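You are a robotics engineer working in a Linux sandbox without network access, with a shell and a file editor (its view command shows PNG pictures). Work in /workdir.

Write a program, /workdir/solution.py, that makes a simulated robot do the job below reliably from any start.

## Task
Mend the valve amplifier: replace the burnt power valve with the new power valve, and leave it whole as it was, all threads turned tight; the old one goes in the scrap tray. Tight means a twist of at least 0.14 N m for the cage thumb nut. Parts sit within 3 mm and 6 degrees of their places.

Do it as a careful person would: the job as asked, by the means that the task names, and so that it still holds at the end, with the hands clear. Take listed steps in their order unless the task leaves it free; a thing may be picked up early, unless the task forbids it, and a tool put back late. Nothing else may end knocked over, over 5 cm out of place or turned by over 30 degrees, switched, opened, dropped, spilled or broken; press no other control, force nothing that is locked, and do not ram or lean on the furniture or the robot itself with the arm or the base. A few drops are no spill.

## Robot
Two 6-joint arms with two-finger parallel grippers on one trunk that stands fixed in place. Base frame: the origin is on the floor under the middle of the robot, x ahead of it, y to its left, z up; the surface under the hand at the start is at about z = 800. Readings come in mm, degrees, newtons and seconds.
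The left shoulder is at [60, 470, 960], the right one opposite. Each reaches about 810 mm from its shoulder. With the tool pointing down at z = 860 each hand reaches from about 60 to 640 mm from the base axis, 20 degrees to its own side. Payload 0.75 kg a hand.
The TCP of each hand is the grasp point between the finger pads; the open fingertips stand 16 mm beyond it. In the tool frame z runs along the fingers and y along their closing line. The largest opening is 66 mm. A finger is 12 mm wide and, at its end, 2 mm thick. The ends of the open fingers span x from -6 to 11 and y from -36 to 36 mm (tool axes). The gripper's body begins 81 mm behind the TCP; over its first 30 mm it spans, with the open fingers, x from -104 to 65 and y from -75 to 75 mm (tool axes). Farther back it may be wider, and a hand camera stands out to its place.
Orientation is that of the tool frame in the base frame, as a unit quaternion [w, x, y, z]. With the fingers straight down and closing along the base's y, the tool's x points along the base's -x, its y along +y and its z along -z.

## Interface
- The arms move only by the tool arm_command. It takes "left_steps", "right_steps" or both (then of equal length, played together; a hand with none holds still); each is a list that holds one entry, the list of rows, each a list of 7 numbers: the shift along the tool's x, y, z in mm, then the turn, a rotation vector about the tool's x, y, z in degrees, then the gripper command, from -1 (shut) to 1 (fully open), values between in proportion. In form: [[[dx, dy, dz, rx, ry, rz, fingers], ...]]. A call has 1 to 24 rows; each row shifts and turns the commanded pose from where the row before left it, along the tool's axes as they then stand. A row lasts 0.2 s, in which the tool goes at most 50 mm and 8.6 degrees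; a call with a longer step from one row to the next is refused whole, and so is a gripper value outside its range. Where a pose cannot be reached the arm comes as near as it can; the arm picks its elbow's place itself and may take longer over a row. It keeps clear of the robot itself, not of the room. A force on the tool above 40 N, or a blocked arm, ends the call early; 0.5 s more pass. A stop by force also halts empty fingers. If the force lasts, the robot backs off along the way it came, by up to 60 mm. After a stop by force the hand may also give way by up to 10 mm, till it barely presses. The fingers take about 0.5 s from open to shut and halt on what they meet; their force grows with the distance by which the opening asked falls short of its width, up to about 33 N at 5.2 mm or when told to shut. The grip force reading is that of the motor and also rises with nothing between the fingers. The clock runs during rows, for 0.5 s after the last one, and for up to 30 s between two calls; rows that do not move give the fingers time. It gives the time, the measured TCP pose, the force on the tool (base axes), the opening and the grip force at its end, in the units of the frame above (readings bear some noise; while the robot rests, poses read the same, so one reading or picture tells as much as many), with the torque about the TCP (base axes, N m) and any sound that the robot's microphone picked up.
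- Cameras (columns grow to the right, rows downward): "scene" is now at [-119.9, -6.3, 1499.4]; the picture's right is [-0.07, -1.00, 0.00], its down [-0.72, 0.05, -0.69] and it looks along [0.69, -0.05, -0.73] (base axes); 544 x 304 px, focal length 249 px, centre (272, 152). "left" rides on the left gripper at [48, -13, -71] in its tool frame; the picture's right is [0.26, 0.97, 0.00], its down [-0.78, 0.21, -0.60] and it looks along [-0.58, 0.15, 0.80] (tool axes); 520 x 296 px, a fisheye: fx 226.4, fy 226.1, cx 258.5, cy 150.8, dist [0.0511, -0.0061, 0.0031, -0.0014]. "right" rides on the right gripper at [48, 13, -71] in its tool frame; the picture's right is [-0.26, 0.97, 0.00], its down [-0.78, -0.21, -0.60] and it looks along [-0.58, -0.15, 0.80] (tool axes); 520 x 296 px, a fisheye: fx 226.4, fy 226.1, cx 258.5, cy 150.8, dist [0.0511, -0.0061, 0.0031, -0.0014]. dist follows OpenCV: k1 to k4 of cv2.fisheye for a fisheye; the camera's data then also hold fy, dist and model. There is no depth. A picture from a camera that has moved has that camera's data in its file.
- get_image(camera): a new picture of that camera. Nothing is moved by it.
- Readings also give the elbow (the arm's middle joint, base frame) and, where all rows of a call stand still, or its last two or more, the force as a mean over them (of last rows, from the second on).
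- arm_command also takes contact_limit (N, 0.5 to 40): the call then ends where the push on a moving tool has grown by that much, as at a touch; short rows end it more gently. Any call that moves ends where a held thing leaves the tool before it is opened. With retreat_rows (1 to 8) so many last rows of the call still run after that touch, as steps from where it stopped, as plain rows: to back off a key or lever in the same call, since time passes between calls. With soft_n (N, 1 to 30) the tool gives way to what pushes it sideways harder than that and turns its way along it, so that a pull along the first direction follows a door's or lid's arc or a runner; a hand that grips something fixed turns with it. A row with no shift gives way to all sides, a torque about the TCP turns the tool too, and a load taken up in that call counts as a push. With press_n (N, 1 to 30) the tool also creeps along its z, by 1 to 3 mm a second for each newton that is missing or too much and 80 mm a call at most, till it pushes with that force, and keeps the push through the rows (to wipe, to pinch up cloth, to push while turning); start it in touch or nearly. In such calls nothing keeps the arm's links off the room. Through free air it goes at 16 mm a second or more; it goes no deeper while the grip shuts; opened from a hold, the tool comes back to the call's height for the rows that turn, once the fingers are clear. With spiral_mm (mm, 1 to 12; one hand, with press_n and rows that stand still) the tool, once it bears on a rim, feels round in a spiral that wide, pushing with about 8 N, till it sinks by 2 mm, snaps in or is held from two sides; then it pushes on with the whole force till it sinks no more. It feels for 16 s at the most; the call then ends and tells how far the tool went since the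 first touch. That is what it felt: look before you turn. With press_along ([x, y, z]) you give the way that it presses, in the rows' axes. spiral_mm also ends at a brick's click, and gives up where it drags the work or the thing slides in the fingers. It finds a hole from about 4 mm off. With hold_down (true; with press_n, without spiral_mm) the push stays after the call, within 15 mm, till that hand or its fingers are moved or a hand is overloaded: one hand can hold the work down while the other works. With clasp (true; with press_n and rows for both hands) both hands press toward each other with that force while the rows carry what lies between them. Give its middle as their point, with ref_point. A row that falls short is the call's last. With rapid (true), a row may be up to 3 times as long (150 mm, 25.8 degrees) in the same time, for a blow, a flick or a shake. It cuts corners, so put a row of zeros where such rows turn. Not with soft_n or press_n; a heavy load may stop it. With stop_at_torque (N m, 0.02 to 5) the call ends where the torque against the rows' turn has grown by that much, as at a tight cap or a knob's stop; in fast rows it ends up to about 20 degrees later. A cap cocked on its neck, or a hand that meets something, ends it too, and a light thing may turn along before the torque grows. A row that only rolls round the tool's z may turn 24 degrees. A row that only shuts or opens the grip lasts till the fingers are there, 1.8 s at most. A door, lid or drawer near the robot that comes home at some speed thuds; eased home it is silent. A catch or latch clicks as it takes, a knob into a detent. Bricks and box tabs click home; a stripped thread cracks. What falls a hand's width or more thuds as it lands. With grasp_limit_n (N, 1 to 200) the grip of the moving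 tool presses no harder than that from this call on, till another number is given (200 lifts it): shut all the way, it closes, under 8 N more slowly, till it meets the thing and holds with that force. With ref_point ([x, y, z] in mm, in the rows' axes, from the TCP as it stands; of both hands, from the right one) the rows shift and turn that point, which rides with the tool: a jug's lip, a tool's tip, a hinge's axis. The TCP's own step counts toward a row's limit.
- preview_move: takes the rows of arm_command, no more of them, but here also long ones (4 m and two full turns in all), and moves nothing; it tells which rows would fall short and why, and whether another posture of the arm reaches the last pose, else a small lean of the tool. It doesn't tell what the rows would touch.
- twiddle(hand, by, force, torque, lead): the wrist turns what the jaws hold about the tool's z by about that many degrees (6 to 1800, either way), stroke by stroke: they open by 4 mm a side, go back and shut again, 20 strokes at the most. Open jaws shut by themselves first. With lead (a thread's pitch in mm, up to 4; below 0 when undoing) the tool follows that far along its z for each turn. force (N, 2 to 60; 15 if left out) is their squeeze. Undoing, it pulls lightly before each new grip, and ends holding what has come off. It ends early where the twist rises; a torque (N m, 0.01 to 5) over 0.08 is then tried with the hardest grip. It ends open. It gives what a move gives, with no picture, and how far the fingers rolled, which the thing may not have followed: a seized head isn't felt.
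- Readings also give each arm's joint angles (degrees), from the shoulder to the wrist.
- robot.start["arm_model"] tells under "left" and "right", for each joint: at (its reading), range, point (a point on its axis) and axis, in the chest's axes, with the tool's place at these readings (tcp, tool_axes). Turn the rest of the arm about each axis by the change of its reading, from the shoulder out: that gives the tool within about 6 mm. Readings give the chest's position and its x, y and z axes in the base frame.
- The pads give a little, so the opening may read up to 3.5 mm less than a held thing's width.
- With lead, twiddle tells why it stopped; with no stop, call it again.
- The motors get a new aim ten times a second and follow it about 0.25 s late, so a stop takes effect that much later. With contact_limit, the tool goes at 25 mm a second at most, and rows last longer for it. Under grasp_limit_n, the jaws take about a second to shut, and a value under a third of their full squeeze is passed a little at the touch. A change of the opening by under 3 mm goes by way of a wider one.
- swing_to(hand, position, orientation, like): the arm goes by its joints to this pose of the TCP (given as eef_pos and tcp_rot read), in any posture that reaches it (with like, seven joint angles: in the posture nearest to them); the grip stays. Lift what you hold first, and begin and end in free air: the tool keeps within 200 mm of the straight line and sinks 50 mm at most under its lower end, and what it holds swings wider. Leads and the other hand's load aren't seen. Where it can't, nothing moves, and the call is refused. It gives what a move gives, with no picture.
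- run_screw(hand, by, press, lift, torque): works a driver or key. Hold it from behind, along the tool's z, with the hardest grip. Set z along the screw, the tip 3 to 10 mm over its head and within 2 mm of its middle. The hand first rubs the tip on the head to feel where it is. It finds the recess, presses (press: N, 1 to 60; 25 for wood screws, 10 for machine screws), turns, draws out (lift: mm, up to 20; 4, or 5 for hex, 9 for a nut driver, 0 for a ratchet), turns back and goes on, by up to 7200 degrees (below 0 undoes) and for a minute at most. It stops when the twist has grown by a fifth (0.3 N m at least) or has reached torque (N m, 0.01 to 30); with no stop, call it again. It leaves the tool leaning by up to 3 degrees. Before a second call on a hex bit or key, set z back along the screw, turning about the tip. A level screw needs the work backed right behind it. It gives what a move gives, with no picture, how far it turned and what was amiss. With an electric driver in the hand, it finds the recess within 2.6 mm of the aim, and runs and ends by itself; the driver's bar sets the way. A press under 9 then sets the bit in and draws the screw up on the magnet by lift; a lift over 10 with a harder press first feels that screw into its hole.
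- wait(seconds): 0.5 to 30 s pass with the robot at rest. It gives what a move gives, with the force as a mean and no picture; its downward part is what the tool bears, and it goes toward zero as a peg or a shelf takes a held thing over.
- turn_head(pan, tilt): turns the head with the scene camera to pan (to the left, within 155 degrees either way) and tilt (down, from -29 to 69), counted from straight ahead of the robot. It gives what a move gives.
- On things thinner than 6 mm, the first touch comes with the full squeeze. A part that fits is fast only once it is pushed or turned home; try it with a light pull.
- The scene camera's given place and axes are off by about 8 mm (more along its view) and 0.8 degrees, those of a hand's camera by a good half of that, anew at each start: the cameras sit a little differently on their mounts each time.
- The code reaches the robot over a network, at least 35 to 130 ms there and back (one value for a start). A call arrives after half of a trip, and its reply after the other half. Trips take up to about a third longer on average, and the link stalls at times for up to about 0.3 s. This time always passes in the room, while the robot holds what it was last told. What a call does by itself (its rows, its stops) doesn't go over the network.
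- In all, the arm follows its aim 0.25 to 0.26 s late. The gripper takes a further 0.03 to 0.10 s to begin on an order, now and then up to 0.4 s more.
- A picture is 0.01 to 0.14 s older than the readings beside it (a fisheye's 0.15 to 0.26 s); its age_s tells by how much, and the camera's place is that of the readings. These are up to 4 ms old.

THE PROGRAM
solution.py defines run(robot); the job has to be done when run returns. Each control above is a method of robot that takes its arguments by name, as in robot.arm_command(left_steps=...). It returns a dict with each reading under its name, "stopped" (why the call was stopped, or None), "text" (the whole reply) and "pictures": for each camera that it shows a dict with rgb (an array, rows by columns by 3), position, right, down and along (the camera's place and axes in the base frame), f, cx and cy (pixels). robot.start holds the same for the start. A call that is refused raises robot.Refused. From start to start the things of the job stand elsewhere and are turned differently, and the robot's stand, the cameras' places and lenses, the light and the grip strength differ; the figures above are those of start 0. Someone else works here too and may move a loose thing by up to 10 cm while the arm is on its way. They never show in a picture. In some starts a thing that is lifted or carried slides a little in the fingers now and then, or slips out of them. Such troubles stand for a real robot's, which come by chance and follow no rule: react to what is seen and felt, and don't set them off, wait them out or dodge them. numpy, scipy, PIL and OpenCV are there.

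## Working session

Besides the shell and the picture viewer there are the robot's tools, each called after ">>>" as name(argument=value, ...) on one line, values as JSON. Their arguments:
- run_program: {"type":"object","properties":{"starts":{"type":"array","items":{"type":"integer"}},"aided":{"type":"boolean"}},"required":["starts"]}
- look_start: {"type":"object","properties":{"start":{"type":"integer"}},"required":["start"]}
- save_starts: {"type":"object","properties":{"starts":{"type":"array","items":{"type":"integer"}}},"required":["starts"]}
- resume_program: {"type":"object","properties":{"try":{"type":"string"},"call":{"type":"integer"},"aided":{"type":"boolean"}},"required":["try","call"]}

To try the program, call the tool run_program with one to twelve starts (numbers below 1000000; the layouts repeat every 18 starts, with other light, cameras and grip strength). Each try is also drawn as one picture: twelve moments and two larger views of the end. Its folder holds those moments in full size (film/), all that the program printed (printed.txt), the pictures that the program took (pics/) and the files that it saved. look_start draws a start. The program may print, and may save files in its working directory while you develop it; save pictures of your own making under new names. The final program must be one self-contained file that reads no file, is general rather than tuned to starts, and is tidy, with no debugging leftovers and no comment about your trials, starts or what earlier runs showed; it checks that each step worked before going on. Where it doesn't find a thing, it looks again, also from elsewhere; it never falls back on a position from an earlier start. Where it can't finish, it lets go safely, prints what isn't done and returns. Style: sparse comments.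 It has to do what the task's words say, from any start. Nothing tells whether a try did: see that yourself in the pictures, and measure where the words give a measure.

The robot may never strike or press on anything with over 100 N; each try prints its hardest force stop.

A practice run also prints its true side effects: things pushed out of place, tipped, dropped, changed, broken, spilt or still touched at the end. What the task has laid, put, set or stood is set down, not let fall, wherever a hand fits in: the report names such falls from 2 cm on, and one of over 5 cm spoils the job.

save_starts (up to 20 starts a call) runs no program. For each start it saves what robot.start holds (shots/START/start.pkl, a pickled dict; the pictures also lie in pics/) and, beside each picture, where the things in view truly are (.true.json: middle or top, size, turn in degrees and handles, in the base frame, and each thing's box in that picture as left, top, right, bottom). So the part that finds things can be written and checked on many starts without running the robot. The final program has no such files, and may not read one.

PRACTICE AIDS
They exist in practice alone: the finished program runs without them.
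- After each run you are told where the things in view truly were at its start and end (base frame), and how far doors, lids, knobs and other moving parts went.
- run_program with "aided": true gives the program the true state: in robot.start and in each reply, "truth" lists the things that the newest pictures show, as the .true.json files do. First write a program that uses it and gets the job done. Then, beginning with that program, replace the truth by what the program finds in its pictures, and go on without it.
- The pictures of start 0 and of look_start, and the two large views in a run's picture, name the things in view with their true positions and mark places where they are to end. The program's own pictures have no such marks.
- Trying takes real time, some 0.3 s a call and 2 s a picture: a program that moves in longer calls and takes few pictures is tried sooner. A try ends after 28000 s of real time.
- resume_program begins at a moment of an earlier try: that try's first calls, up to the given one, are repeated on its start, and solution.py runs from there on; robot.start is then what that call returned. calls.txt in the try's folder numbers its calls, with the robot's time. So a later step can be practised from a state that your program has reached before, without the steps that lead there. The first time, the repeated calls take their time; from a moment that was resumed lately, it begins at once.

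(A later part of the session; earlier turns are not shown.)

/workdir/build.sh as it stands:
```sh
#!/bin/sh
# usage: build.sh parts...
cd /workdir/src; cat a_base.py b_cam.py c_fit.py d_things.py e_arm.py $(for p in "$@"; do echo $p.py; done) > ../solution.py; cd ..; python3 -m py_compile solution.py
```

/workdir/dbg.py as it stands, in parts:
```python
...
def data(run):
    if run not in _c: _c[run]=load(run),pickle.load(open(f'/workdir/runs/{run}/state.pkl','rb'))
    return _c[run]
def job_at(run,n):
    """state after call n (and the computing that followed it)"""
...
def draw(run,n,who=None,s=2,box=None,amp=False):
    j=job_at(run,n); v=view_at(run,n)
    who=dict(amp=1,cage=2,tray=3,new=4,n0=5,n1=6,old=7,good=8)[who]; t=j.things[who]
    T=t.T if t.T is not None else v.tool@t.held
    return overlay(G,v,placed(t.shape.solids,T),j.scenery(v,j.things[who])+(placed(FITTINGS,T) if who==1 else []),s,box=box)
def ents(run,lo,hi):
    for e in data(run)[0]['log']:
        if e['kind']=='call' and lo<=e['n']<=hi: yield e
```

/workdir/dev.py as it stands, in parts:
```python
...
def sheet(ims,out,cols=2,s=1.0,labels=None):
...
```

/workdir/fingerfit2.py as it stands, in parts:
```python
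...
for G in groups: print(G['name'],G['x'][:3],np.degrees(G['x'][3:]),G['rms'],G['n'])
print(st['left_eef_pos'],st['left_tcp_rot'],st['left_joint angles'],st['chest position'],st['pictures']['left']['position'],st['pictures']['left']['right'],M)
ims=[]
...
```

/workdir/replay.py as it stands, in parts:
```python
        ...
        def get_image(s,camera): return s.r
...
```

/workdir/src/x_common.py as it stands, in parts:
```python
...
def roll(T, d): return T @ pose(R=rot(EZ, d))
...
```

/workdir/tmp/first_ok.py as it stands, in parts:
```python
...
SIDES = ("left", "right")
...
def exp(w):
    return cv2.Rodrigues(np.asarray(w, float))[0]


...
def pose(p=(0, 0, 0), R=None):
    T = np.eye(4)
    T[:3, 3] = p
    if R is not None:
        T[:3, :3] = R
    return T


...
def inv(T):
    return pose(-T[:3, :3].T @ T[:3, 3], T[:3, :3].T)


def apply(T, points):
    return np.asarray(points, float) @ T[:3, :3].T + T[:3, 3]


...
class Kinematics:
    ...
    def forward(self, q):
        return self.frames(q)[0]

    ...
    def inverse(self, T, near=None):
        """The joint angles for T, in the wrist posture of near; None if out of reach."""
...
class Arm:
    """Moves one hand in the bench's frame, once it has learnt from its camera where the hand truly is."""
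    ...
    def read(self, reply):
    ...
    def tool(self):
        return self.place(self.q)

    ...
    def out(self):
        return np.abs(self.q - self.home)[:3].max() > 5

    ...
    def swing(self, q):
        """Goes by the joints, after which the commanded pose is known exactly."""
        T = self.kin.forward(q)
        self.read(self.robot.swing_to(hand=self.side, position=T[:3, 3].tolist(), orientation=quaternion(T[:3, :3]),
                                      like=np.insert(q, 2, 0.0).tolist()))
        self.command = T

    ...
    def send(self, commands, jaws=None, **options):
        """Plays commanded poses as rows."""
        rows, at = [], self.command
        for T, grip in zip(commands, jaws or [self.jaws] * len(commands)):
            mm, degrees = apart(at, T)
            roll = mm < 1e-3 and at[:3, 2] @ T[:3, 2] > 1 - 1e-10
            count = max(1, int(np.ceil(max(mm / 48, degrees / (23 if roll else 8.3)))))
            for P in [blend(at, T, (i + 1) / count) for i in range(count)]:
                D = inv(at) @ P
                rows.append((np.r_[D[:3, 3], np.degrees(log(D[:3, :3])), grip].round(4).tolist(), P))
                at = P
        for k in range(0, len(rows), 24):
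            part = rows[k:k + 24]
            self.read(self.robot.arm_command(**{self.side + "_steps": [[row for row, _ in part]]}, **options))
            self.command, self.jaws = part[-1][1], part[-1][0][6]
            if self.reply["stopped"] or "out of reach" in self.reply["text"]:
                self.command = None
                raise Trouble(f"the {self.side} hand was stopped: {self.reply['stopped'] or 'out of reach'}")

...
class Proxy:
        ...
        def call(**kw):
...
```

View /workdir/tmp/a.png

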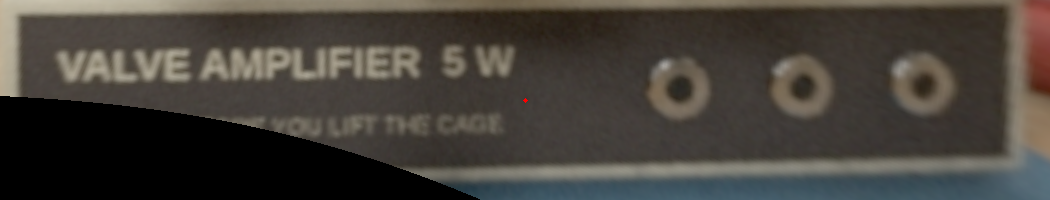

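```bash
cd /workdir && cat > t.py <<'E'
from dbg import *
r='022_start0'
ims=[draw(r,n,'old',2.5,box=(170,0,350,230)) for n in (353,361,364)]+[draw(r,n,'new',2.5,box=(170,0,350,230)) for n in (382,390,393)]
sheet(ims,'a.png',3,1)
print([ (rr,max(e['r'][s+'_grip_force'] for e in ents(rr,0,9999) for s in SIDES if s+'_grip_force' in e['r'])) for rr in ('020_start0','020_start1','020_start2','017_start6')])
E
python3 t.py
```

```text
[('020_start0', 33.6), ('020_start1', 33.5), ('020_start2', 33.5), ('017_start6', 33.6)]
```

View /workdir/tmp/a.png

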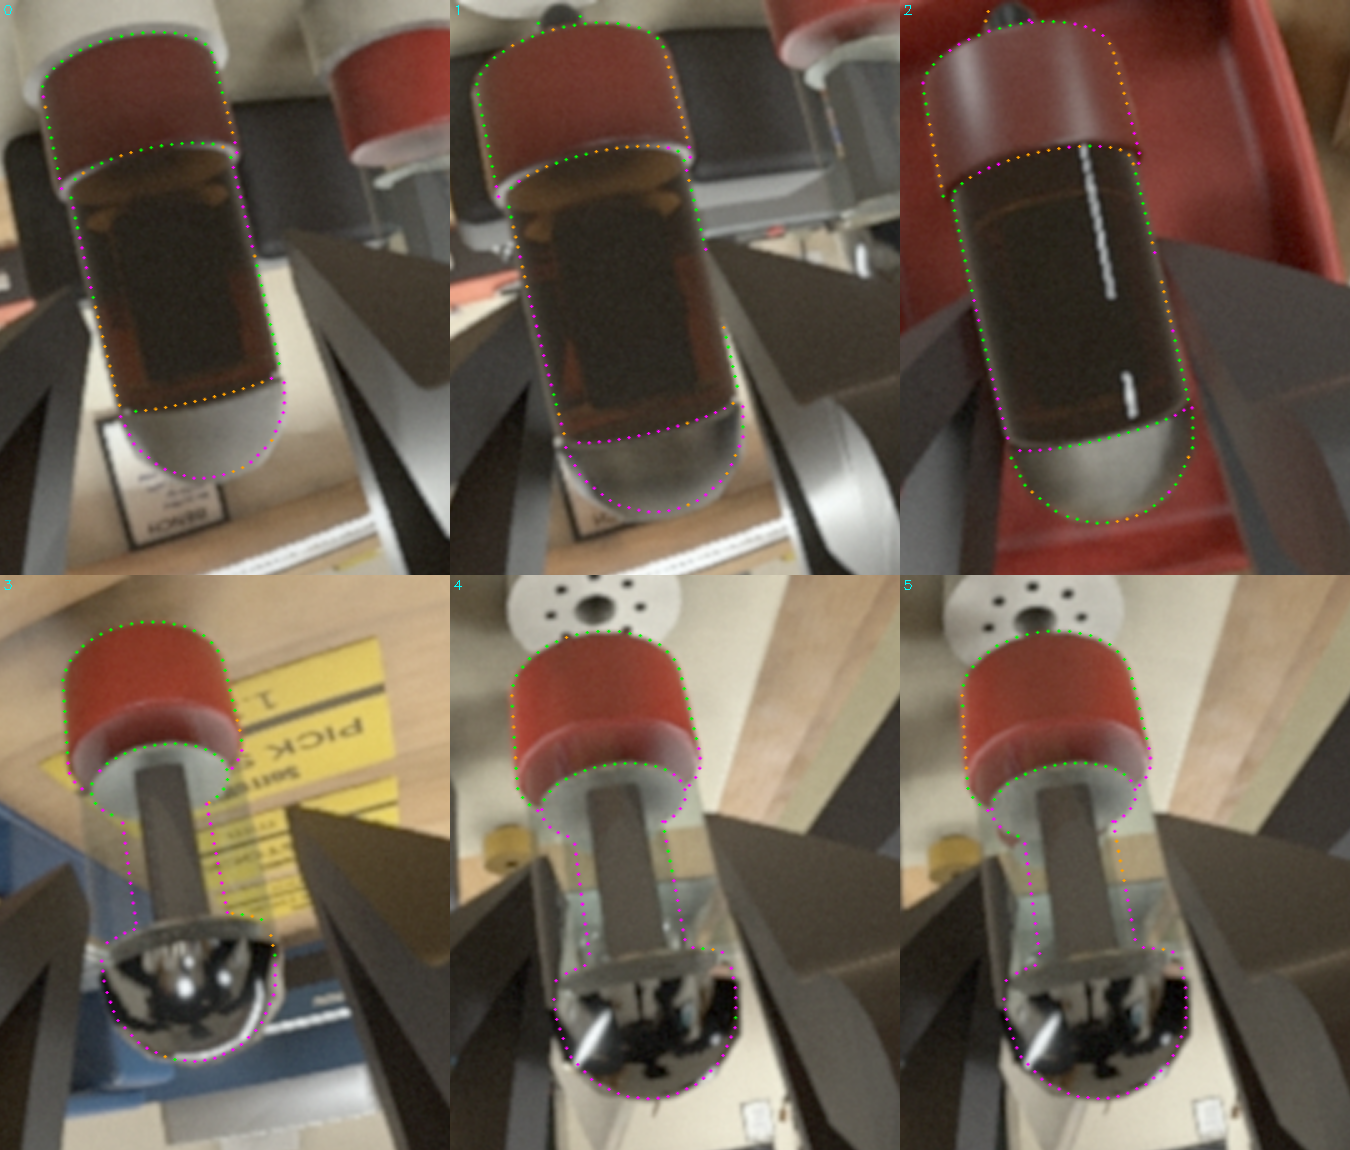

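```bash
cd /workdir && cat > t.py <<'E'
from dbg import *
r='022_start0'
for lo,hi,s in ((429,456,'right'),(467,477,'right'),(527,535,'right'),(542,552,'right')):
    for e in ents(r,lo,hi):
        if e['name']=='arm_command':
            a=job_at(r,e['n']).arms[SIDES.index(s)]; qc=a.kin.inverse(a.command,a.q)
            print(e['n'],len(e['kw'][s+'_steps'][0]),a.tool[:3,3].round(1),'q',a.q.round(2),'q-cmd',(a.q-qc).round(2),'sag',a.sag[:3],'band',a.band[:3],'F',a.force)
    print()
E
python3 t.py | sed 's/  */ /g'
```

```text
430 14 [ -2.4 -1.6 946.5] q [ 55.78 40.26 55.85 21.16 61.15 139.32] q-cmd [-0.06 1.93 0.16 -0.14 -0.08 -0.09] sag [-0.04 1.66 0.36] band [0.05 0.92 0.59] F [ 1.5 0.6 -0.8]
431 3 [ -2.3 -2.1 943.6] q [ 55.75 40.26 56.43 21.28 60.64 139.04] q-cmd [-0.13 2.33 0.44 0.03 -0.41 -0.43] sag [-0.08 2.06 0.4 ] band [0.06 1.05 0.58] F [2.8 4.3 0.4]
432 3 [ -3.3 -3.1 946.9] q [ 55.77 39.79 56.63 21.22 60.87 139.18] q-cmd [-0.14 2.27 0.68 0.09 -0.3 -0.52] sag [-0.12 2.19 0.57] band [0.07 1.09 0.63] F [-1.6 -1.3 -2.2]
433 3 [ -3. -2.7 947.3] q [ 55.83 39.8 56.52 21.01 60.81 139.48] q-cmd [-0.12 2.41 0.75 -0.04 -0.35 -0.37] sag [-0.12 2.32 0.68] band [0.07 1.14 0.67] F [ 3.2 4.1 -0.1]
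434 3 [ -2.4 -2.1 951.9] q [ 55.83 39.36 56.63 21.04 60.46 139.37] q-cmd [-0.12 2.09 0.96 -0.05 -0.71 -0.45] sag [-0.12 2.18 0.85] band [0.07 1.09 0.73] F [ 1.1 0.2 -1.8]
435 3 [ -2.4 -1. 957.1] q [ 55.82 39.44 55.55 21.14 61.38 139.59] q-cmd [-0.13 2.03 0.05 0.02 0.05 -0.26] sag [-0.12 2.09 0.37] band [0.08 1.12 0.57] F [-0.2 0.7 -0.8]
436 3 [ -3.6 -3. 948.7] q [ 55.81 39.33 57.24 21.33 60.24 139.12] q-cmd [-0.14 1.84 1.26 0.23 -0.77 -0.63] sag [-0.12 1.94 0.9 ] band [0.08 1.17 0.39] F [-1.1 -2.3 -2.4]
437 3 [ -3. -2.4 952.2] q [ 55.83 39.46 56.31 21.03 60.99 139.52] q-cmd [-0.12 1.82 0.86 0.07 -0.38 -0.42] sag [-0.12 1.87 0.88] band [0.08 1.19 0.38] F [ 0.9 2.6 -1. ]
438 3 [ -2.9 -2.3 952.1] q [ 55.83 39.5 56.26 21.03 61. 139.52] q-cmd [-0.12 1.78 0.79 0.04 -0.29 -0.37] sag [-0.12 1.82 0.84] band [0.08 1.21 0.39] F [-0.1 0.1 -0.5]
439 3 [ -3.4 -2.6 951.8] q [ 55.84 39.46 56.37 21.04 61.04 139.53] q-cmd [-0.11 1.69 0.86 0.03 -0.15 -0.31] sag [-0.12 1.74 0.86] band [0.08 1.24 0.39] F [ 0.5 0.7 -0.4]
440 3 [ -2.9 -2.5 950. ] q [ 55.84 39.7 56.22 20.91 61.07 139.64] q-cmd [-0.11 1.85 0.73 -0.12 -0. -0.13] sag [-0.12 1.81 0.83] band [0.08 1.21 0.38] F [-2.2 -2. -2. ]
442 5 [ -2.9 -1.7 949.9] q [ 55.81 39.64 56.48 21.29 60.61 138.94] q-cmd [-0.14 1.75 0.84 0.23 -0.22 -0.65] sag [-0.12 1.8 0.84] band [0.08 1.22 0.38] F [-0.6 -1.7 -1.3]
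443 3 [ -2.4 -2.5 948.2] q [ 55.89 39.84 56.25 20.64 60.92 139.79] q-cmd [-0.07 1.94 0.62 -0.28 0. -0.06] sag [-0.11 1.88 0.82] band [0.07 1.19 0.37] F [-1.8 -2.6 -2.4]
444 3 [ -1.5 -0.4 949.3] q [ 55.81 39.9 56.19 21.2 60.33 139.35] q-cmd [-0.13 2.08 0.54 0.03 -0.48 -0.26] sag [-0.12 2. 0.65] band [0.07 1.23 0.43] F [2.2 3.2 0.1]
445 3 [ -2.7 -1.7 948. ] q [ 55.85 39.77 56.55 21.13 60.46 139.3 ] q-cmd [-0.11 2.07 0.74 0.06 -0.59 -0.32] sag [-0.12 2.04 0.7 ] band [0.07 1.24 0.41] F [ 2.4 4.7 -0.5]
446 3 [ -3.5 -2.1 950.6] q [ 55.88 39.75 56.01 20.97 61.3 139.23] q-cmd [-0.07 2.09 0.24 -0.06 0.07 -0.42] sag [-0.11 2.07 0.42] band [0.07 1.25 0.32] F [ 1.1 1.7 -1.1]
447 3 [ -3.1 -2. 948.1] q [ 55.84 39.76 56.54 21.17 60.64 139.16] q-cmd [-0.1 2.13 0.49 0.1 -0.25 -0.58] sag [-0.11 2.1 0.47] band [0.07 1.26 0.31] F [ 1.6 2. -1.1]
448 3 [ -3.1 -2.1 948.3] q [ 55.85 39.8 56.4 21.09 60.81 139.49] q-cmd [-0.09 2.2 0.4 0.09 -0.15 -0.38] sag [-0.1 2.16 0.42] band [0.07 1.28 0.29] F [-0.4 -0.1 -2.2]
449 3 [ -3. -2.3 948.4] q [ 55.88 39.66 56.63 20.96 60.58 139.59] q-cmd [-0.06 2.11 0.59 -0.02 -0.34 -0.21] sag [-0.1 2.13 0.52] band [0.07 1.27 0.26] F [ 1.9 3.8 -0.5]
450 3 [ -2.9 -2.4 948.3] q [ 55.86 39.65 56.66 20.97 60.56 139.56] q-cmd [-0.07 2.08 0.71 -0.04 -0.45 -0.12] sag [-0.08 2.11 0.64] band [0.08 1.28 0.3 ] F [ 1.7 1.7 -0.3]
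451 3 [ -3.8 -2.2 949.8] q [ 55.83 39.67 56.37 21.3 61.01 139.05] q-cmd [-0.09 2.08 0.54 0.24 -0.12 -0.51] sag [-0.09 2.1 0.58] band [0.08 1.28 0.28] F [-0.7 -1.1 -1.3]
452 3 [ -2.6 -2.2 949.2] q [ 55.88 39.75 56.28 20.78 60.86 139.66] q-cmd [-0.04 2.14 0.39 -0.13 -0.11 -0.1 ] sag [-0.08 2.11 0.47] band [0.08 1.28 0.32] F [ 3. 2.3 -0.7]
453 5 [ -3.5 -2.1 943.8] q [ 55.84 39.8 57.33 21.44 59.83 138.94] q-cmd [-0.01 0.8 0.45 0.18 -0.36 -0.31] sag [-0.08 2.11 0.47] band [0.08 1.28 0.32] F [-1.7 -1.8 -0.4]
454 4 [ -2.7 -2.3 943.5] q [ 55.84 39.83 57.29 21.17 59.77 138.93] q-cmd [-0.07 0.77 0.63 -0.05 -0.14 -0.32] sag [-0.08 2.11 0.47] band [0.08 1.28 0.32] F [ 0.2 -2. -0.8]
455 4 [ -3.1 -2.8 939.1] q [ 55.84 39.81 58.16 21.36 58.97 138.57] q-cmd [-0.06 0.69 0.75 -0.04 -0.6 -0.41] sag [-0.08 2.11 0.47] band [0.08 1.28 0.32] F [0.9 1.1 0.9]
456 4 [ -3.6 -3.1 938.4] q [ 55.89 39.88 58.1 21.23 59.18 138.7 ] q-cmd [-0. 0.69 1.06 -0.22 -0.22 -0.3 ] sag [-0.08 2.11 0.47] band [0.08 1.28 0.32] F [-3.3 -5.7 -2.2]

468 5 [ 35.5 -86.8 919.3] q [ 53.71 50.46 36.97 1.47 93.3 -56.74] q-cmd [-0.04 1.99 0.16 0.15 -0.12 -0.3 ] sag [-0.02 1.87 0.38] band [0.12 1.25 0.35] F [-2.8 -5.3 -1.9]
469 9 [ 37.2 -84.9 888. ] q [ 53.7 50.72 42.45 1.37 86.99 -56.73] q-cmd [-0.05 2.04 -1.42 0.1 0.83 -0.33] sag [-0.03 1.98 -0.52] band [0.12 1.22 0.65] F [-2.2 -3.6 0.2]
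470 3 [ 35.8 -86.5 877.5] q [ 53.71 50.52 44.83 1.37 85.03 -56.78] q-cmd [-0.06 1.95 0.07 0.15 -0.49 -0.39] sag [-0.04 1.96 -0.17] band [0.13 1.21 0.53] F [ 0.9 -0.1 -0.4]
471 3 [ 35.2 -87.7 877.5] q [ 53.69 50.75 44.4 1.35 85.8 -56.78] q-cmd [-0.09 2.16 -0.01 0.18 -0.25 -0.43] sag [-0.06 2.01 -0.08] band [0.13 1.19 0.56] F [-2.3 -2.9 -1.5]
472 3 [ 35.9 -86.8 881.4] q [ 53.77 50.75 43.65 1.13 86.32 -56.68] q-cmd [-0.03 2.21 -0.67 -0. 0.19 -0.38] sag [-0.05 2.13 -0.43] band [0.13 1.24 0.44] F [2.3 4.2 0.7]
473 3 [ 35.2 -87.5 876.8] q [ 53.74 50.69 44.65 1.25 85.49 -56.57] q-cmd [-0.05 2.27 -0.02 0.02 -0.39 -0.26] sag [-0.05 2.22 -0.18] band [0.13 1.26 0.36] F [3.9 4.8 0.9]
474 3 [ 34.3 -88.9 874.6] q [ 53.73 50.47 45.49 1.24 85.1 -56.59] q-cmd [-0.06 2.14 1.06 -0.02 -1.04 -0.26] sag [-0.05 2.17 0.57] band [0.13 1.25 0.61] F [ 0.8 0.3 -0.1]
475 3 [ 35.2 -87.6 882.1] q [ 53.74 50.5 43.98 1.24 86.35 -56.71] q-cmd [-0.05 2.13 0.31 -0.04 -0.29 -0.33] sag [-0.05 2.14 0.41] band [0.13 1.26 0.56] F [ 2.8 1.5 -0.7]
476 3 [ 34.1 -88.2 876.8] q [ 53.75 50.55 44.92 1.35 85.6 -56.57] q-cmd [-0.04 2.15 1.09 0.05 -0.78 -0.2 ] sag [-0.05 2.14 0.82] band [0.13 1.26 0.42] F [2.6 2.1 0. ]
477 3 [ 35.2 -86.7 880.8] q [ 53.75 50.65 43.95 1.36 86.12 -56.55] q-cmd [-0.04 2.25 0.52 0.09 -0.46 -0.16] sag [-0.05 2.15 0.64] band [0.13 1.26 0.36] F [-0.6 -1.8 -1.7]

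527 5 [ -1.2 -87.4 885.1] q [ 56.84 44.23 55.2 1.23 81.37 -33.68] q-cmd [ 0.03 1.69 0.33 0.02 -0.25 -0.1 ] sag [0. 1.86 0.47] band [0.17 1.34 0.13] F [-1. -0.3 -0.8]
528 3 [ -0.6 -86.6 882.4] q [ 56.85 44.41 55.4 1.19 80.76 -33.43] q-cmd [ 0.07 1.87 0.33 -0.02 -0.66 0.11] sag [0.04 1.86 0.39] band [0.18 1.34 0.16] F [3.3 4.5 0.7]
529 3 [ -0.5 -88.3 880.5] q [ 56.76 44.47 55.65 1.14 80.82 -33.6 ] q-cmd [ 0.03 1.93 0.49 -0.07 -0.77 0.06] sag [0.03 1.87 0.45] band [0.18 1.34 0.14] F [ 0.9 0.9 -0.7]
530 3 [ -0.7 -88.7 882.4] q [ 56.73 44.47 55.28 1.19 81.41 -33.78] q-cmd [-0. 1.94 0.18 -0.06 -0.31 -0.11] sag [0.03 1.92 0.29] band [0.18 1.35 0.08] F [2. 2.9 0.2]
531 3 [ -2.2 -88.6 882. ] q [ 56.87 44.3 55.69 1.19 81.18 -33.65] q-cmd [ 0.13 1.81 0.42 -0.08 -0.31 -0.02] sag [0.07 1.85 0.37] band [0.17 1.33 0.05] F [-2.7 -3. -0.5]
532 3 [ -0.5 -87.9 880.9] q [ 56.75 44.41 55.68 1.23 80.71 -33.62] q-cmd [ 0.04 1.87 0.5 -0.06 -0.69 -0.01] sag [0.05 1.86 0.45] band [0.16 1.33 0.08] F [ 1.6 0.5 -0.3]
533 3 [ -1.2 -88.9 881.2] q [ 56.73 44.29 55.86 1.28 80.88 -33.64] q-cmd [ 0.01 1.74 0.76 -0.01 -0.72 -0.03] sag [0.04 1.85 0.63] band [0.17 1.32 0.14] F [ 0.4 2.3 -0.5]
534 3 [ -1.2 -88.5 880.4] q [ 56.73 44.72 55.21 1.35 81.43 -33.65] q-cmd [-0. 2.17 0.29 0.06 -0.26 -0.03] sag [0.02 2.04 0.43] band [0.17 1.26 0.07] F [-1.1 -2.1 -1.7]
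535 3 [ -0.6 -87.7 881.8] q [ 56.77 44.4 55.53 1.23 80.88 -33.6 ] q-cmd [ 0.02 2.04 0.41 0.01 -0.58 0.01] sag [0.02 2.04 0.42] band [0.17 1.26 0.08] F [ 1.2 1.2 -0.1]

542 5 [ -1.6 -88.9 882. ] q [ 56.78 44.09 56.07 1.26 80.76 -33.76] q-cmd [-0.01 1.76 0.63 0.03 -0.52 -0.25] sag [0.01 1.87 0.55] band [0.17 1.32 0.05] F [ 0.8 -0.6 -0.3]
543 3 [ -1.7 -89.2 880.7] q [ 56.79 44.29 55.94 1.19 80.93 -33.57] q-cmd [-0.01 1.79 0.64 -0.02 -0.36 -0.11] sag [0. 1.82 0.6 ] band [0.17 1.33 0.07] F [ 1.4 2. -0.5]
544 3 [ -1.5 -88.8 881.3] q [ 56.77 44.26 55.89 1.28 80.88 -33.61] q-cmd [-0.04 1.71 0.64 0.06 -0.4 -0.18] sag [-0.01 1.76 0.62] band [0.17 1.35 0.08] F [-1.6 -3.4 -0.7]
545 3 [ -1.1 -87.8 877. ] q [ 56.82 44.87 55.6 1.19 80.7 -33.55] q-cmd [ 0.01 2.25 0.37 -0.01 -0.51 -0.16] sag [-0. 2.05 0.52] band [0.17 1.26 0.05] F [ 2.6 3.9 -0.2]
546 3 [ -1.5 -87.9 879. ] q [ 56.83 44.36 56.15 1.24 80.3 -33.55] q-cmd [ 0.02 2.04 0.82 0.02 -0.95 -0.18] sag [0. 2.05 0.7 ] band [0.17 1.25 0.05] F [3.1 3.8 0.7]
547 3 [ -2.2 -89.5 879.5] q [ 56.84 44.44 55.9 1.13 81.06 -33.51] q-cmd [ 0.04 2.12 0.75 -0.09 -0.46 -0.14] sag [0.01 2.05 0.73] band [0.18 1.25 0.06] F [-1. -1.8 -2.1]
548 3 [ -1.4 -88.7 881.1] q [ 56.81 44.22 55.99 1.15 80.72 -33.54] q-cmd [ 0.01 1.91 0.88 -0.08 -0.63 -0.18] sag [0.01 1.96 0.81] band [0.18 1.22 0.09] F [-0.2 -1.9 -0.1]
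549 3 [ -1.2 -87.8 882.5] q [ 56.81 44.26 55.65 1.24 80.89 -33.55] q-cmd [ 0.02 1.85 0.61 -0.04 -0.48 -0.19] sag [0.01 1.9 0.69] band [0.18 1.24 0.05] F [1.5 2.7 1.2]
550 3 [ -0.9 -87.5 881.9] q [ 56.81 44.29 55.7 1.21 80.69 -33.55] q-cmd [ 0.02 1.82 0.54 -0.06 -0.63 -0.2 ] sag [0.01 1.85 0.6 ] band [0.18 1.26 0.08] F [ 2.4 1.8 -0.3]
551 3 [ -1.5 -88.1 881.5] q [ 56.81 44.3 55.77 1.26 80.84 -33.56] q-cmd [ 0.02 1.78 0.52 -0.02 -0.52 -0.21] sag [0.01 1.81 0.56] band [0.18 1.27 0.09] F [-0.1 -1.5 0.2]
552 3 [ -1.3 -88.1 880.7] q [ 56.8 44.36 55.81 1.26 80.74 -33.26] q-cmd [-0. 1.8 0.52 -0.01 -0.58 0.08] sag [0.01 1.8 0.53] band [0.18 1.27 0.1 ] F [ 1. 0.7 -0.5]
```

```bash
cd /workdir && cat > motion.py <<'E'
from dbg import *
def moves(run):
    D,S=data(run); j=job_at(run,min(S)); out=[]
    for e in D['log']:
        if e['kind']!='call' or e['name']!='arm_command' or e['n']-1 not in S or e['n'] not in S: continue
        s='left' if 'left_steps' in e['kw'] else 'right'; k=j.arms[SIDES.index(s)].kin
        b=pickle.loads(S[e['n']-1]); a=pickle.loads(S[e['n']]); held=[t['name'] for t in b['things'] if t['arm']==s]; b=b[s]; a=a[s]
        if b['command'] is None: continue
        T=b['command']; Q=[k.inverse(T,b['q'])]
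        for row in e['kw'][s+'_steps'][0]:
            T=T@pose(row[:3],exp(np.radians(row[3:6]))); Q.append(k.inverse(T,Q[-1]))
            if Q[-1] is None: break
        if Q[-1] is None: continue
        out.append(dict(run=run,n=e['n'],side=s,Q=np.array(Q),q0=b['q'],q1=a['q'],held=held,F=a['force'],t=e['r']['clock'],raw=np.array(e['r'][s+'_joint angles'])[[0,1,3,4,5,6]],k=k))
    return out
E
cat > t.py <<'E'
from motion import *
M=moves('022_start0')
for m in M:
    if 468<=m['n']<=475 or 433<=m['n']<=436:
        print(m['n'],'t',m['t'],'raw',m['raw'][[1,2,4]])
        for i in (1,2,4): print('   j',i,'q0 %.2f'%m['q0'][i],'cmd',m['Q'][:,i],'q1 %.2f'%m['q1'][i])
E
python3 t.py
```

```text
433 t 919.3 raw [39.9 56.4 60.8]
   j 1 q0 39.79 cmd [37.52 36.31 36.31 37.4 ] q1 39.80
   j 2 q0 56.63 cmd [55.94 55.14 55.14 55.78] q1 56.52
   j 4 q0 60.87 cmd [61.18 61.13 61.13 61.16] q1 60.81
434 t 920.5 raw [39.4 56.5 60.5]
   j 1 q0 39.80 cmd [37.4  36.13 36.13 37.27] q1 39.36
   j 2 q0 56.52 cmd [55.78 55.   55.   55.67] q1 56.63
   j 4 q0 60.81 cmd [61.16 61.21 61.21 61.17] q1 60.46
435 t 921.7 raw [39.4 55.6 61.3]
   j 1 q0 39.36 cmd [37.27 38.49 38.49 37.4 ] q1 39.44
   j 2 q0 56.63 cmd [55.67 54.78 54.78 55.5 ] q1 55.55
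   j 4 q0 60.46 cmd [61.17 61.44 61.44 61.32] q1 61.38
436 t 923.1 raw [39.4 57.1 60.3]
   j 1 q0 39.44 cmd [37.4  38.61 38.61 37.49] q1 39.33
   j 2 q0 55.55 cmd [55.5  56.55 56.55 55.98] q1 57.24
   j 4 q0 61.38 cmd [61.32 60.96 60.96 61.01] q1 60.24
468 t 970.9 raw [50.5 36.8 93.4]
   j 1 q0 49.81 cmd [48.27 49.52 49.67 49.78 49.78 48.47] q1 50.46
   j 2 q0 37.41 cmd [36.71 36.87 37.02 37.05 37.05 36.81] q1 36.97
   j 4 q0 92.70 cmd [93.25 93.34 93.48 93.58 93.58 93.43] q1 93.30
469 t 973.4 raw [50.8 42.4 87. ]
   j 1 q0 50.46 cmd [48.47 47.41 47.19 47.14 47.76 49.77 49.87 49.93 49.93 48.67] q1 50.72
   j 2 q0 36.97 cmd [36.81 37.49 38.7  40.29 41.72 43.02 43.87 44.21 44.21 43.87] q1 42.45
   j 4 q0 93.30 cmd [93.43 92.94 91.81 90.28 88.81 87.41 86.45 86.05 86.05 86.15] q1 86.99
470 t 974.8 raw [50.7 44.4 85.3]
   j 1 q0 50.72 cmd [48.67 47.35 47.35 48.57] q1 50.52
   j 2 q0 42.45 cmd [43.87 45.41 45.41 44.77] q1 44.83
   j 4 q0 86.99 cmd [86.15 85.2  85.2  85.51] q1 85.03
471 t 976.0 raw [50.7 44.4 85.8]
   j 1 q0 50.52 cmd [48.57 49.12 49.12 48.59] q1 50.75
   j 2 q0 44.83 cmd [44.77 43.88 43.88 44.41] q1 44.40
   j 4 q0 85.03 cmd [85.51 86.18 86.18 86.05] q1 85.80
472 t 977.2 raw [50.7 43.7 86.3]
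   j 1 q0 50.75 cmd [48.59 47.34 47.34 48.53] q1 50.75
   j 2 q0 44.40 cmd [44.41 43.76 43.76 44.32] q1 43.65
   j 4 q0 85.80 cmd [86.05 86.28 86.28 86.12] q1 86.32
473 t 978.4 raw [50.7 44.6 85.5]
   j 1 q0 50.75 cmd [48.53 47.18 47.18 48.41] q1 50.69
   j 2 q0 43.65 cmd [44.32 45.11 45.11 44.67] q1 44.65
   j 4 q0 86.32 cmd [86.12 85.81 85.81 85.89] q1 85.49
474 t 979.7 raw [50.7 45.1 85.4]
   j 1 q0 50.69 cmd [48.41 47.07 47.07 48.33] q1 50.47
   j 2 q0 44.65 cmd [44.67 44.07 44.07 44.42] q1 45.49
   j 4 q0 85.49 cmd [85.89 86.19 86.19 86.14] q1 85.10
475 t 980.9 raw [50.7 43.7 86.6]
   j 1 q0 50.47 cmd [48.33 49.62 49.62 48.38] q1 50.50
   j 2 q0 45.49 cmd [44.42 43.07 43.07 43.68] q1 43.98
   j 4 q0 85.10 cmd [86.14 86.85 86.85 86.63] q1 86.35
```

```bash
cd /workdir && cat > t.py <<'E'
from motion import *
r='022_start0'
L=[e for e in data(r)[0]['log'] if e['kind']=='call']
print([e for e in L if e['name']=='get_image'][0]['r'].keys())
print(call(r,474)['r']['text'][:900])
out=[]
for a,b in zip(L,L[1:]):
    if b['name']=='get_image' and a['name']=='arm_command':
        s=b['kw']['camera']; p=b['r']['pictures'][s]
        T=pose(a['r'][s+'_eef_pos'],Rotation.from_quat(np.roll(a['r'][s+'_tcp_rot'],-1)).as_matrix())
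        out.append(np.r_[a['n'],b['r'].get('clock',0)-a['r']['clock'],apply(inv(T),p['position'])])
print(np.array(out)[:12])
M=moves(r)+moves('020_start1')+moves('020_start2')
d=np.array([m['q1']-m['raw'] for m in M]); print('pose-raw mean',d.mean(0),'sd',d.std(0))
E
python3 t.py
```

```text
dict_keys(['stopped', 'text', 'taken', 'pictures'])
clock: 979.7
left_eef_pos: [213.8, 370.8, 1125.9]
left_tcp_rot: [0.009, 0.002, 1.0, -0.004]
left_wrist_force: [-0.5, 0.2, 0.2]
left_torque: [0.01, 0.0, -0.01]
left_opening: 65.5
left_grip_force: 0.1
left_joint angles: [32.9, -32.3, 0.0, 106.8, -0.1, 104.4, 32.6]
left_elbow: [-32.1, 529.8, 1244.8]
right_eef_pos: [390.2, -12.5, 874.1]
right_tcp_rot: [0.009, 0.82, -0.572, -0.011]
right_wrist_force: [0.8, 0.3, -0.1]
right_torque: [0.06, -0.06, 0.0]
right_opening: 32.9
right_grip_force: 0.1
right_joint angles: [53.8, 50.7, 0.0, 45.1, 1.2, 85.4, -56.6]
right_elbow: [219.0, -252.1, 1104.0]
right joints allow a turn about the tool's z of: [230.0, -110.0]
chest position: [-0.1, -0.0, 960.2]
chest axes: [[1.0, 0.0, 0.0], [0.0, 1.0, 0.0], [0.0, 0.0, 1.0]]
head pan, tilt: [4.9, 49.9]
[[ 337.   -750.5    48.04  -11.86  -71.16]
 [ 339.   -754.1    47.55  -11.59  -72.61]
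 [ 344.   -774.7    47.94   12.38  -70.27]
 [ 352.   -784.9    47.72   12.62  -70.79]
 [ 360.   -796.     47.75   12.47  -70.63]
 [ 363.   -803.7    48.28   13.14  -70.95]
 [ 367.   -808.4    47.82   12.92  -70.98]
 [ 375.   -821.3    47.69   13.05  -70.95]
 [ 378.   -827.4    47.79   12.93  -70.77]
 [ 381.   -832.     47.66   12.77  -70.58]
 [ 386.   -838.8    47.77   12.4   -70.71]
 [ 389.   -845.9    48.45   12.61  -70.75]]
pose-raw mean [-0.01 -0.09  0.12  0.01 -0.05  0.03] sd [0.04 0.06 0.09 0.08 0.09 0.08]
```

```bash
cd /workdir && cat > src/x_exp12.py <<'E'

def run(robot):
    np.set_printoptions(precision=2, suppress=True, linewidth=200)
    out = open('notes.txt', 'w')
    arm = Arm(robot, 'right')
    q0 = np.array([53.7, 35, 44.4, 1.3, 95, -56.6])
    arm.swing(q0)
    def watch(tag):
        rs = [arm.q - q0]
        for _ in range(3):
            arm.read(robot.wait(seconds=0.5)); rs.append(arm.q - q0)
        print(tag, ' | '.join(str(r[[1, 2, 4]]) for r in rs), file=out, flush=True)
    watch('swing')
    for j, seq in ((2, (0.3, 0.6, 0.9, 1.2, 1.5, 1.2, 0.9, 0.6, 0.3, 0, -0.3, 0)), (1, (0.6, 1.2, 1.8, 2.4, 3, 2.4, 1.8, 1.2, 0.6, 0, -0.6, -1.2, 0, 1.2, 0, -1.2, 0)), (4, (0.3, 0.6, 0.9, 0.6, 0.3, 0))):
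        for d in seq:
            arm.send([arm.kin.forward(q0 + d * np.eye(6)[j])]); watch('j%d %5.1f' % (j, d))
E
./build.sh x_exp12
```

```text
(no output)
```

>>> run_program(starts=[0])

```text
start 0: the program ran to its end; ended at 147 s after 144 calls; force stops 0; side effects: none; picture: runs/023_start0/film.png
truly, at the start (base frame, mm): valve cage middle [355.0, 80.0, 900.0], turned -90.0 degrees; power valve middle [355.0, 107.0, 895.0], turned -90.0 degrees; power valve middle [490.0, -143.0, 839.0], turned 159.0 degrees; cage thumb nut middle [355.0, 168.0, 864.0], turned -90.0 degrees; cage thumb nut middle [355.0, -8.0, 864.0], turned -90.0 degrees; burnt power valve middle [355.0, 53.0, 895.0], turned -90.0 degrees; scrap tray top [352.0, -142.0, 813.0], turned 121.0 degrees; valve amplifier middle [375.0, 80.0, 854.0], turned -90.0 degrees; amplifier service board middle [360.0, 80.0, 812.0], turned -90.0 degrees; scrap tray middle [352.0, -142.0, 821.0], turned 121.0 degrees; pickup bobbin middle [525.0, 90.0, 807.0], turned -87.0 degrees; cell tester middle [550.0, 230.0, 814.0], turned -90.0 degrees; pickup bobbin middle [575.0, 90.0, 807.0], turned -88.0 degrees; guitar bridge middle [530.0, -25.0, 806.0], turned -90.0 degrees; jack plug middle [518.0, 350.0, 807.0], turned -90.0 degrees; pick punch lever middle [553.0, -250.0, 880.0], turned to -0.0 degrees (shut 0.0, open 10.0)
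truly, at the end (base frame, mm): valve cage middle [355.0, 80.0, 900.0], turned -90.0 degrees; power valve middle [355.0, 107.0, 895.0], turned -90.0 degrees; power valve middle [490.0, -143.0, 839.0], turned 159.0 degrees; cage thumb nut middle [355.0, 168.0, 864.0], turned -90.0 degrees; cage thumb nut middle [355.0, -8.0, 864.0], turned -90.0 degrees; burnt power valve middle [355.0, 53.0, 895.0], turned -90.0 degrees; scrap tray top [352.0, -142.0, 813.0], turned 121.0 degrees; valve amplifier middle [375.0, 80.0, 854.0], turned -90.0 degrees; scrap tray middle [352.0, -142.0, 821.0], turned 121.0 degrees; amplifier service board middle [360.0, 80.0, 812.0], turned -90.0 degrees; guitar bridge middle [530.0, -25.0, 806.0], turned -90.0 degrees; pickup bobbin middle [525.0, 90.0, 807.0], turned -87.0 degrees; plastic card middle [540.0, -140.0, 801.0], turned -89.0 degrees; brass slide middle [600.0, -25.0, 825.0], turned -90.0 degrees; pick punch lever middle [553.0, -250.0, 880.0], turned to -0.0 degrees (shut 0.0, open 10.0); pickup bobbin middle [575.0, 90.0, 807.0], turned -88.0 degrees
truly, parts that move: pick punch lever turns from 0 (shut) to 10 (open) degrees: -0 at the start, -0 to -0 on the way, -0 at the end
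```

```bash
cd /workdir && cat runs/023_start0/notes.txt
```

```text
swing [0.16 0.97 0.26] | [0.24 0.79 0.36] | [0.2  0.84 0.23] | [0.27 0.7  0.3 ]
j2   0.3 [0.41 0.51 0.  ] | [ 0.38  0.64 -0.1 ] | [ 0.37  0.7  -0.14] | [ 0.33  0.83 -0.23]
j2   0.6 [ 0.48  0.74 -0.06] | [ 0.4   0.95 -0.2 ] | [ 0.35  1.1  -0.29] | [ 0.44  0.99 -0.16]
j2   0.9 [ 0.42  1.52 -0.09] | [ 0.44  1.5  -0.09] | [ 0.44  1.5  -0.09] | [ 0.46  1.45 -0.07]
j2   1.2 [ 0.43  1.55 -0.25] | [ 0.5   1.66 -0.32] | [ 0.43  1.85 -0.44] | [ 0.4   1.97 -0.53]
j2   1.5 [ 0.45  1.91 -0.28] | [ 0.51  1.82 -0.14] | [ 0.5   1.85 -0.17] | [ 0.52  1.85 -0.17]
j2   1.2 [ 0.49  1.89 -0.07] | [ 0.53  1.84 -0.06] | [ 0.55  1.81 -0.05] | [ 0.59  1.75 -0.03]
j2   0.9 [ 0.56  1.8  -0.05] | [0.62 1.66 0.03] | [0.67 1.56 0.08] | [0.81 1.24 0.26]
j2   0.6 [0.66 1.18 0.  ] | [0.73 1.09 0.03] | [0.72 1.11 0.01] | [0.74 1.08 0.02]
j2   0.3 [0.79 0.4  0.32] | [0.84 0.26 0.4 ] | [0.87 0.2  0.44] | [0.78 0.36 0.25]
j2   0.0 [0.7  0.27 0.18] | [0.69 0.33 0.13] | [0.67 0.42 0.06] | [0.86 0.09 0.32]
j2  -0.3 [0.82 0.16 0.06] | [0.86 0.09 0.1 ] | [0.88 0.05 0.12] | [ 0.76  0.27 -0.1 ]
j2   0.0 [ 0.81  0.18 -0.06] | [0.9  0.04 0.1 ] | [0.89 0.1  0.05] | [0.88 0.16 0.  ]
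j1   0.6 [0.94 0.09 0.01] | [ 0.97  0.1  -0.03] | [ 0.95  0.25 -0.16] | [ 0.92  0.37 -0.24]
j1   1.2 [ 1.69  0.16 -0.01] | [ 1.69  0.19 -0.03] | [ 1.73  0.13 -0.02] | [ 1.72  0.16 -0.04]
j1   1.8 [ 2.19  0.32 -0.09] | [ 2.18  0.35 -0.12] | [ 2.21  0.33 -0.12] | [2.34 0.1  0.09]
j1   2.4 [ 2.69  0.46 -0.17] | [ 2.8   0.5  -0.08] | [ 2.83  0.46 -0.06] | [ 2.85  0.43 -0.06]
j1   3.0 [3.55 0.07 0.18] | [ 3.49  0.22 -0.03] | [3.62 0.06 0.11] | [3.61 0.14 0.04]
j1   2.4 [ 3.53  0.3  -0.04] | [ 3.54  0.3  -0.03] | [ 3.54  0.3  -0.03] | [ 3.54  0.3  -0.03]
j1   1.8 [ 3.71 -0.16  0.47] | [ 3.7  -0.2   0.52] | [ 3.58 -0.06  0.39] | [ 3.62 -0.19  0.48]
j1   1.2 [ 3.65 -0.27  0.52] | [ 3.5  -0.05  0.34] | [ 3.51 -0.1   0.39] | [ 3.52 -0.16  0.43]
j1   0.6 [ 3.53 -0.21  0.48] | [ 3.63 -0.54  0.69] | [ 3.38 -0.17  0.36] | [ 3.47 -0.39  0.49]
j1   0.0 [ 3.31 -0.3   0.44] | [ 2.99 -0.11  0.22] | [ 2.81  0.2  -0.02] | [ 2.77  0.23 -0.01]
j1  -0.6 [2.46 0.03 0.16] | [ 2.48 -0.09  0.26] | [2.39 0.03 0.22] | [ 2.41 -0.05  0.29]
j1  -1.2 [ 2.16 -0.13  0.39] | [1.97 0.12 0.1 ] | [1.92 0.11 0.16] | [1.85 0.15 0.08]
j1   0.0 [1.84 0.1  0.14] | [1.85 0.07 0.16] | [1.82 0.12 0.13] | [1.82 0.1  0.16]
j1   1.2 [ 1.96  0.22 -0.1 ] | [ 1.95  0.28 -0.15] | [ 1.94  0.34 -0.2 ] | [ 1.87  0.51 -0.31]
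j1   0.0 [1.83 0.05 0.42] | [ 1.88 -0.09  0.52] | [ 1.86 -0.17  0.5 ] | [ 1.9  -0.29  0.59]
j1  -1.2 [ 1.8  -0.08  0.47] | [ 1.88 -0.33  0.64] | [ 1.8  -0.29  0.57] | [ 1.83 -0.41  0.66]
j1   0.0 [ 1.72  0.41 -0.17] | [ 1.69  0.5  -0.23] | [ 1.69  0.5  -0.23] | [ 1.65  0.58 -0.27]
j4   0.3 [ 1.66  0.55 -0.02] | [1.67 0.52 0.  ] | [1.66 0.49 0.04] | [1.67 0.46 0.06]
j4   0.6 [1.68 0.44 0.19] | [1.65 0.45 0.2 ] | [1.63 0.47 0.21] | [1.61 0.48 0.21]
j4   0.9 [1.62 0.46 0.68] | [1.61 0.44 0.71] | [1.49 0.63 0.53] | [1.57 0.43 0.65]
j4   0.6 [1.6  0.22 0.71] | [1.6  0.19 0.73] | [1.6  0.19 0.73] | [1.61 0.17 0.76]
j4   0.3 [1.46 0.32 0.52] | [1.47 0.17 0.55] | [1.51 0.04 0.63] | [ 1.59 -0.16  0.76]
j4   0.0 [1.48 0.02 0.23] | [ 1.51 -0.06  0.27] | [ 1.51 -0.06  0.27] | [ 1.53 -0.09  0.29]
```

```bash
cd /workdir && cat > src/x_exp12.py <<'E'

def run(robot):
    np.set_printoptions(precision=2, suppress=True, linewidth=200)
    out = open('notes.txt', 'w')
    arm = Arm(robot, 'right')
    q0 = np.array([53.7, 35, 44.4, 1.3, 95, -56.6])
    arm.swing(q0)
    for d in (0, 1.0, 0.3):
        arm.send([arm.kin.forward(q0 + d * np.eye(6)[2])])
        for _ in range(9):
            r = arm.reply; p = robot.get_image(camera='right')['pictures']['right'] if _ % 2 else None
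            print(d, r['right_eef_pos'], r['right_tcp_rot'], r['right_joint angles'], r['right_elbow'], (arm.q - q0)[[1, 2, 4]], p and np.array(p['position']), file=out, flush=True)
            arm.read(robot.wait(seconds=0.5))
    print({k: v for k, v in robot.get_image(camera='right')['pictures']['right'].items() if k != 'rgb'}, file=out)
E
./build.sh x_exp12
```

```text
(no output)
```

>>> run_program(starts=[0])

```text
start 0: the program ran to its end; ended at 35 s after 44 calls; force stops 0; side effects: none; picture: runs/024_start0/film.png
truly, at the start (base frame, mm): valve cage middle [355.0, 80.0, 900.0], turned -90.0 degrees; power valve middle [355.0, 107.0, 895.0], turned -90.0 degrees; power valve middle [490.0, -143.0, 839.0], turned 159.0 degrees; cage thumb nut middle [355.0, 168.0, 864.0], turned -90.0 degrees; cage thumb nut middle [355.0, -8.0, 864.0], turned -90.0 degrees; burnt power valve middle [355.0, 53.0, 895.0], turned -90.0 degrees; scrap tray top [352.0, -142.0, 813.0], turned 121.0 degrees; valve amplifier middle [375.0, 80.0, 854.0], turned -90.0 degrees; amplifier service board middle [360.0, 80.0, 812.0], turned -90.0 degrees; scrap tray middle [352.0, -142.0, 821.0], turned 121.0 degrees; pickup bobbin middle [525.0, 90.0, 807.0], turned -87.0 degrees; cell tester middle [550.0, 230.0, 814.0], turned -90.0 degrees; pickup bobbin middle [575.0, 90.0, 807.0], turned -88.0 degrees; guitar bridge middle [530.0, -25.0, 806.0], turned -90.0 degrees; jack plug middle [518.0, 350.0, 807.0], turned -90.0 degrees; pick punch lever middle [553.0, -250.0, 880.0], turned to -0.0 degrees (shut 0.0, open 10.0)
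truly, at the end (base frame, mm): valve cage middle [355.0, 80.0, 900.0], turned -90.0 degrees; power valve middle [355.0, 107.0, 895.0], turned -90.0 degrees; power valve middle [490.0, -143.0, 839.0], turned 159.0 degrees; cage thumb nut middle [355.0, 168.0, 864.0], turned -90.0 degrees; cage thumb nut middle [355.0, -8.0, 864.0], turned -90.0 degrees; burnt power valve middle [355.0, 53.0, 895.0], turned -90.0 degrees; scrap tray top [352.0, -142.0, 813.0], turned 121.0 degrees; valve amplifier middle [375.0, 80.0, 854.0], turned -90.0 degrees; scrap tray middle [352.0, -142.0, 821.0], turned 121.0 degrees; amplifier service board middle [360.0, 80.0, 812.0], turned -90.0 degrees; guitar bridge middle [530.0, -25.0, 806.0], turned -90.0 degrees; pickup bobbin middle [525.0, 90.0, 807.0], turned -87.0 degrees; plastic card middle [540.0, -140.0, 801.0], turned -89.0 degrees; brass slide middle [600.0, -25.0, 825.0], turned -90.0 degrees; pick punch lever middle [553.0, -250.0, 880.0], turned to -0.0 degrees (shut 0.0, open 10.0); pickup bobbin middle [575.0, 90.0, 807.0], turned -88.0 degrees
truly, parts that move: pick punch lever turns from 0 (shut) to 10 (open) degrees: -0 at the start, -0 to -0 on the way, -0 at the end
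```

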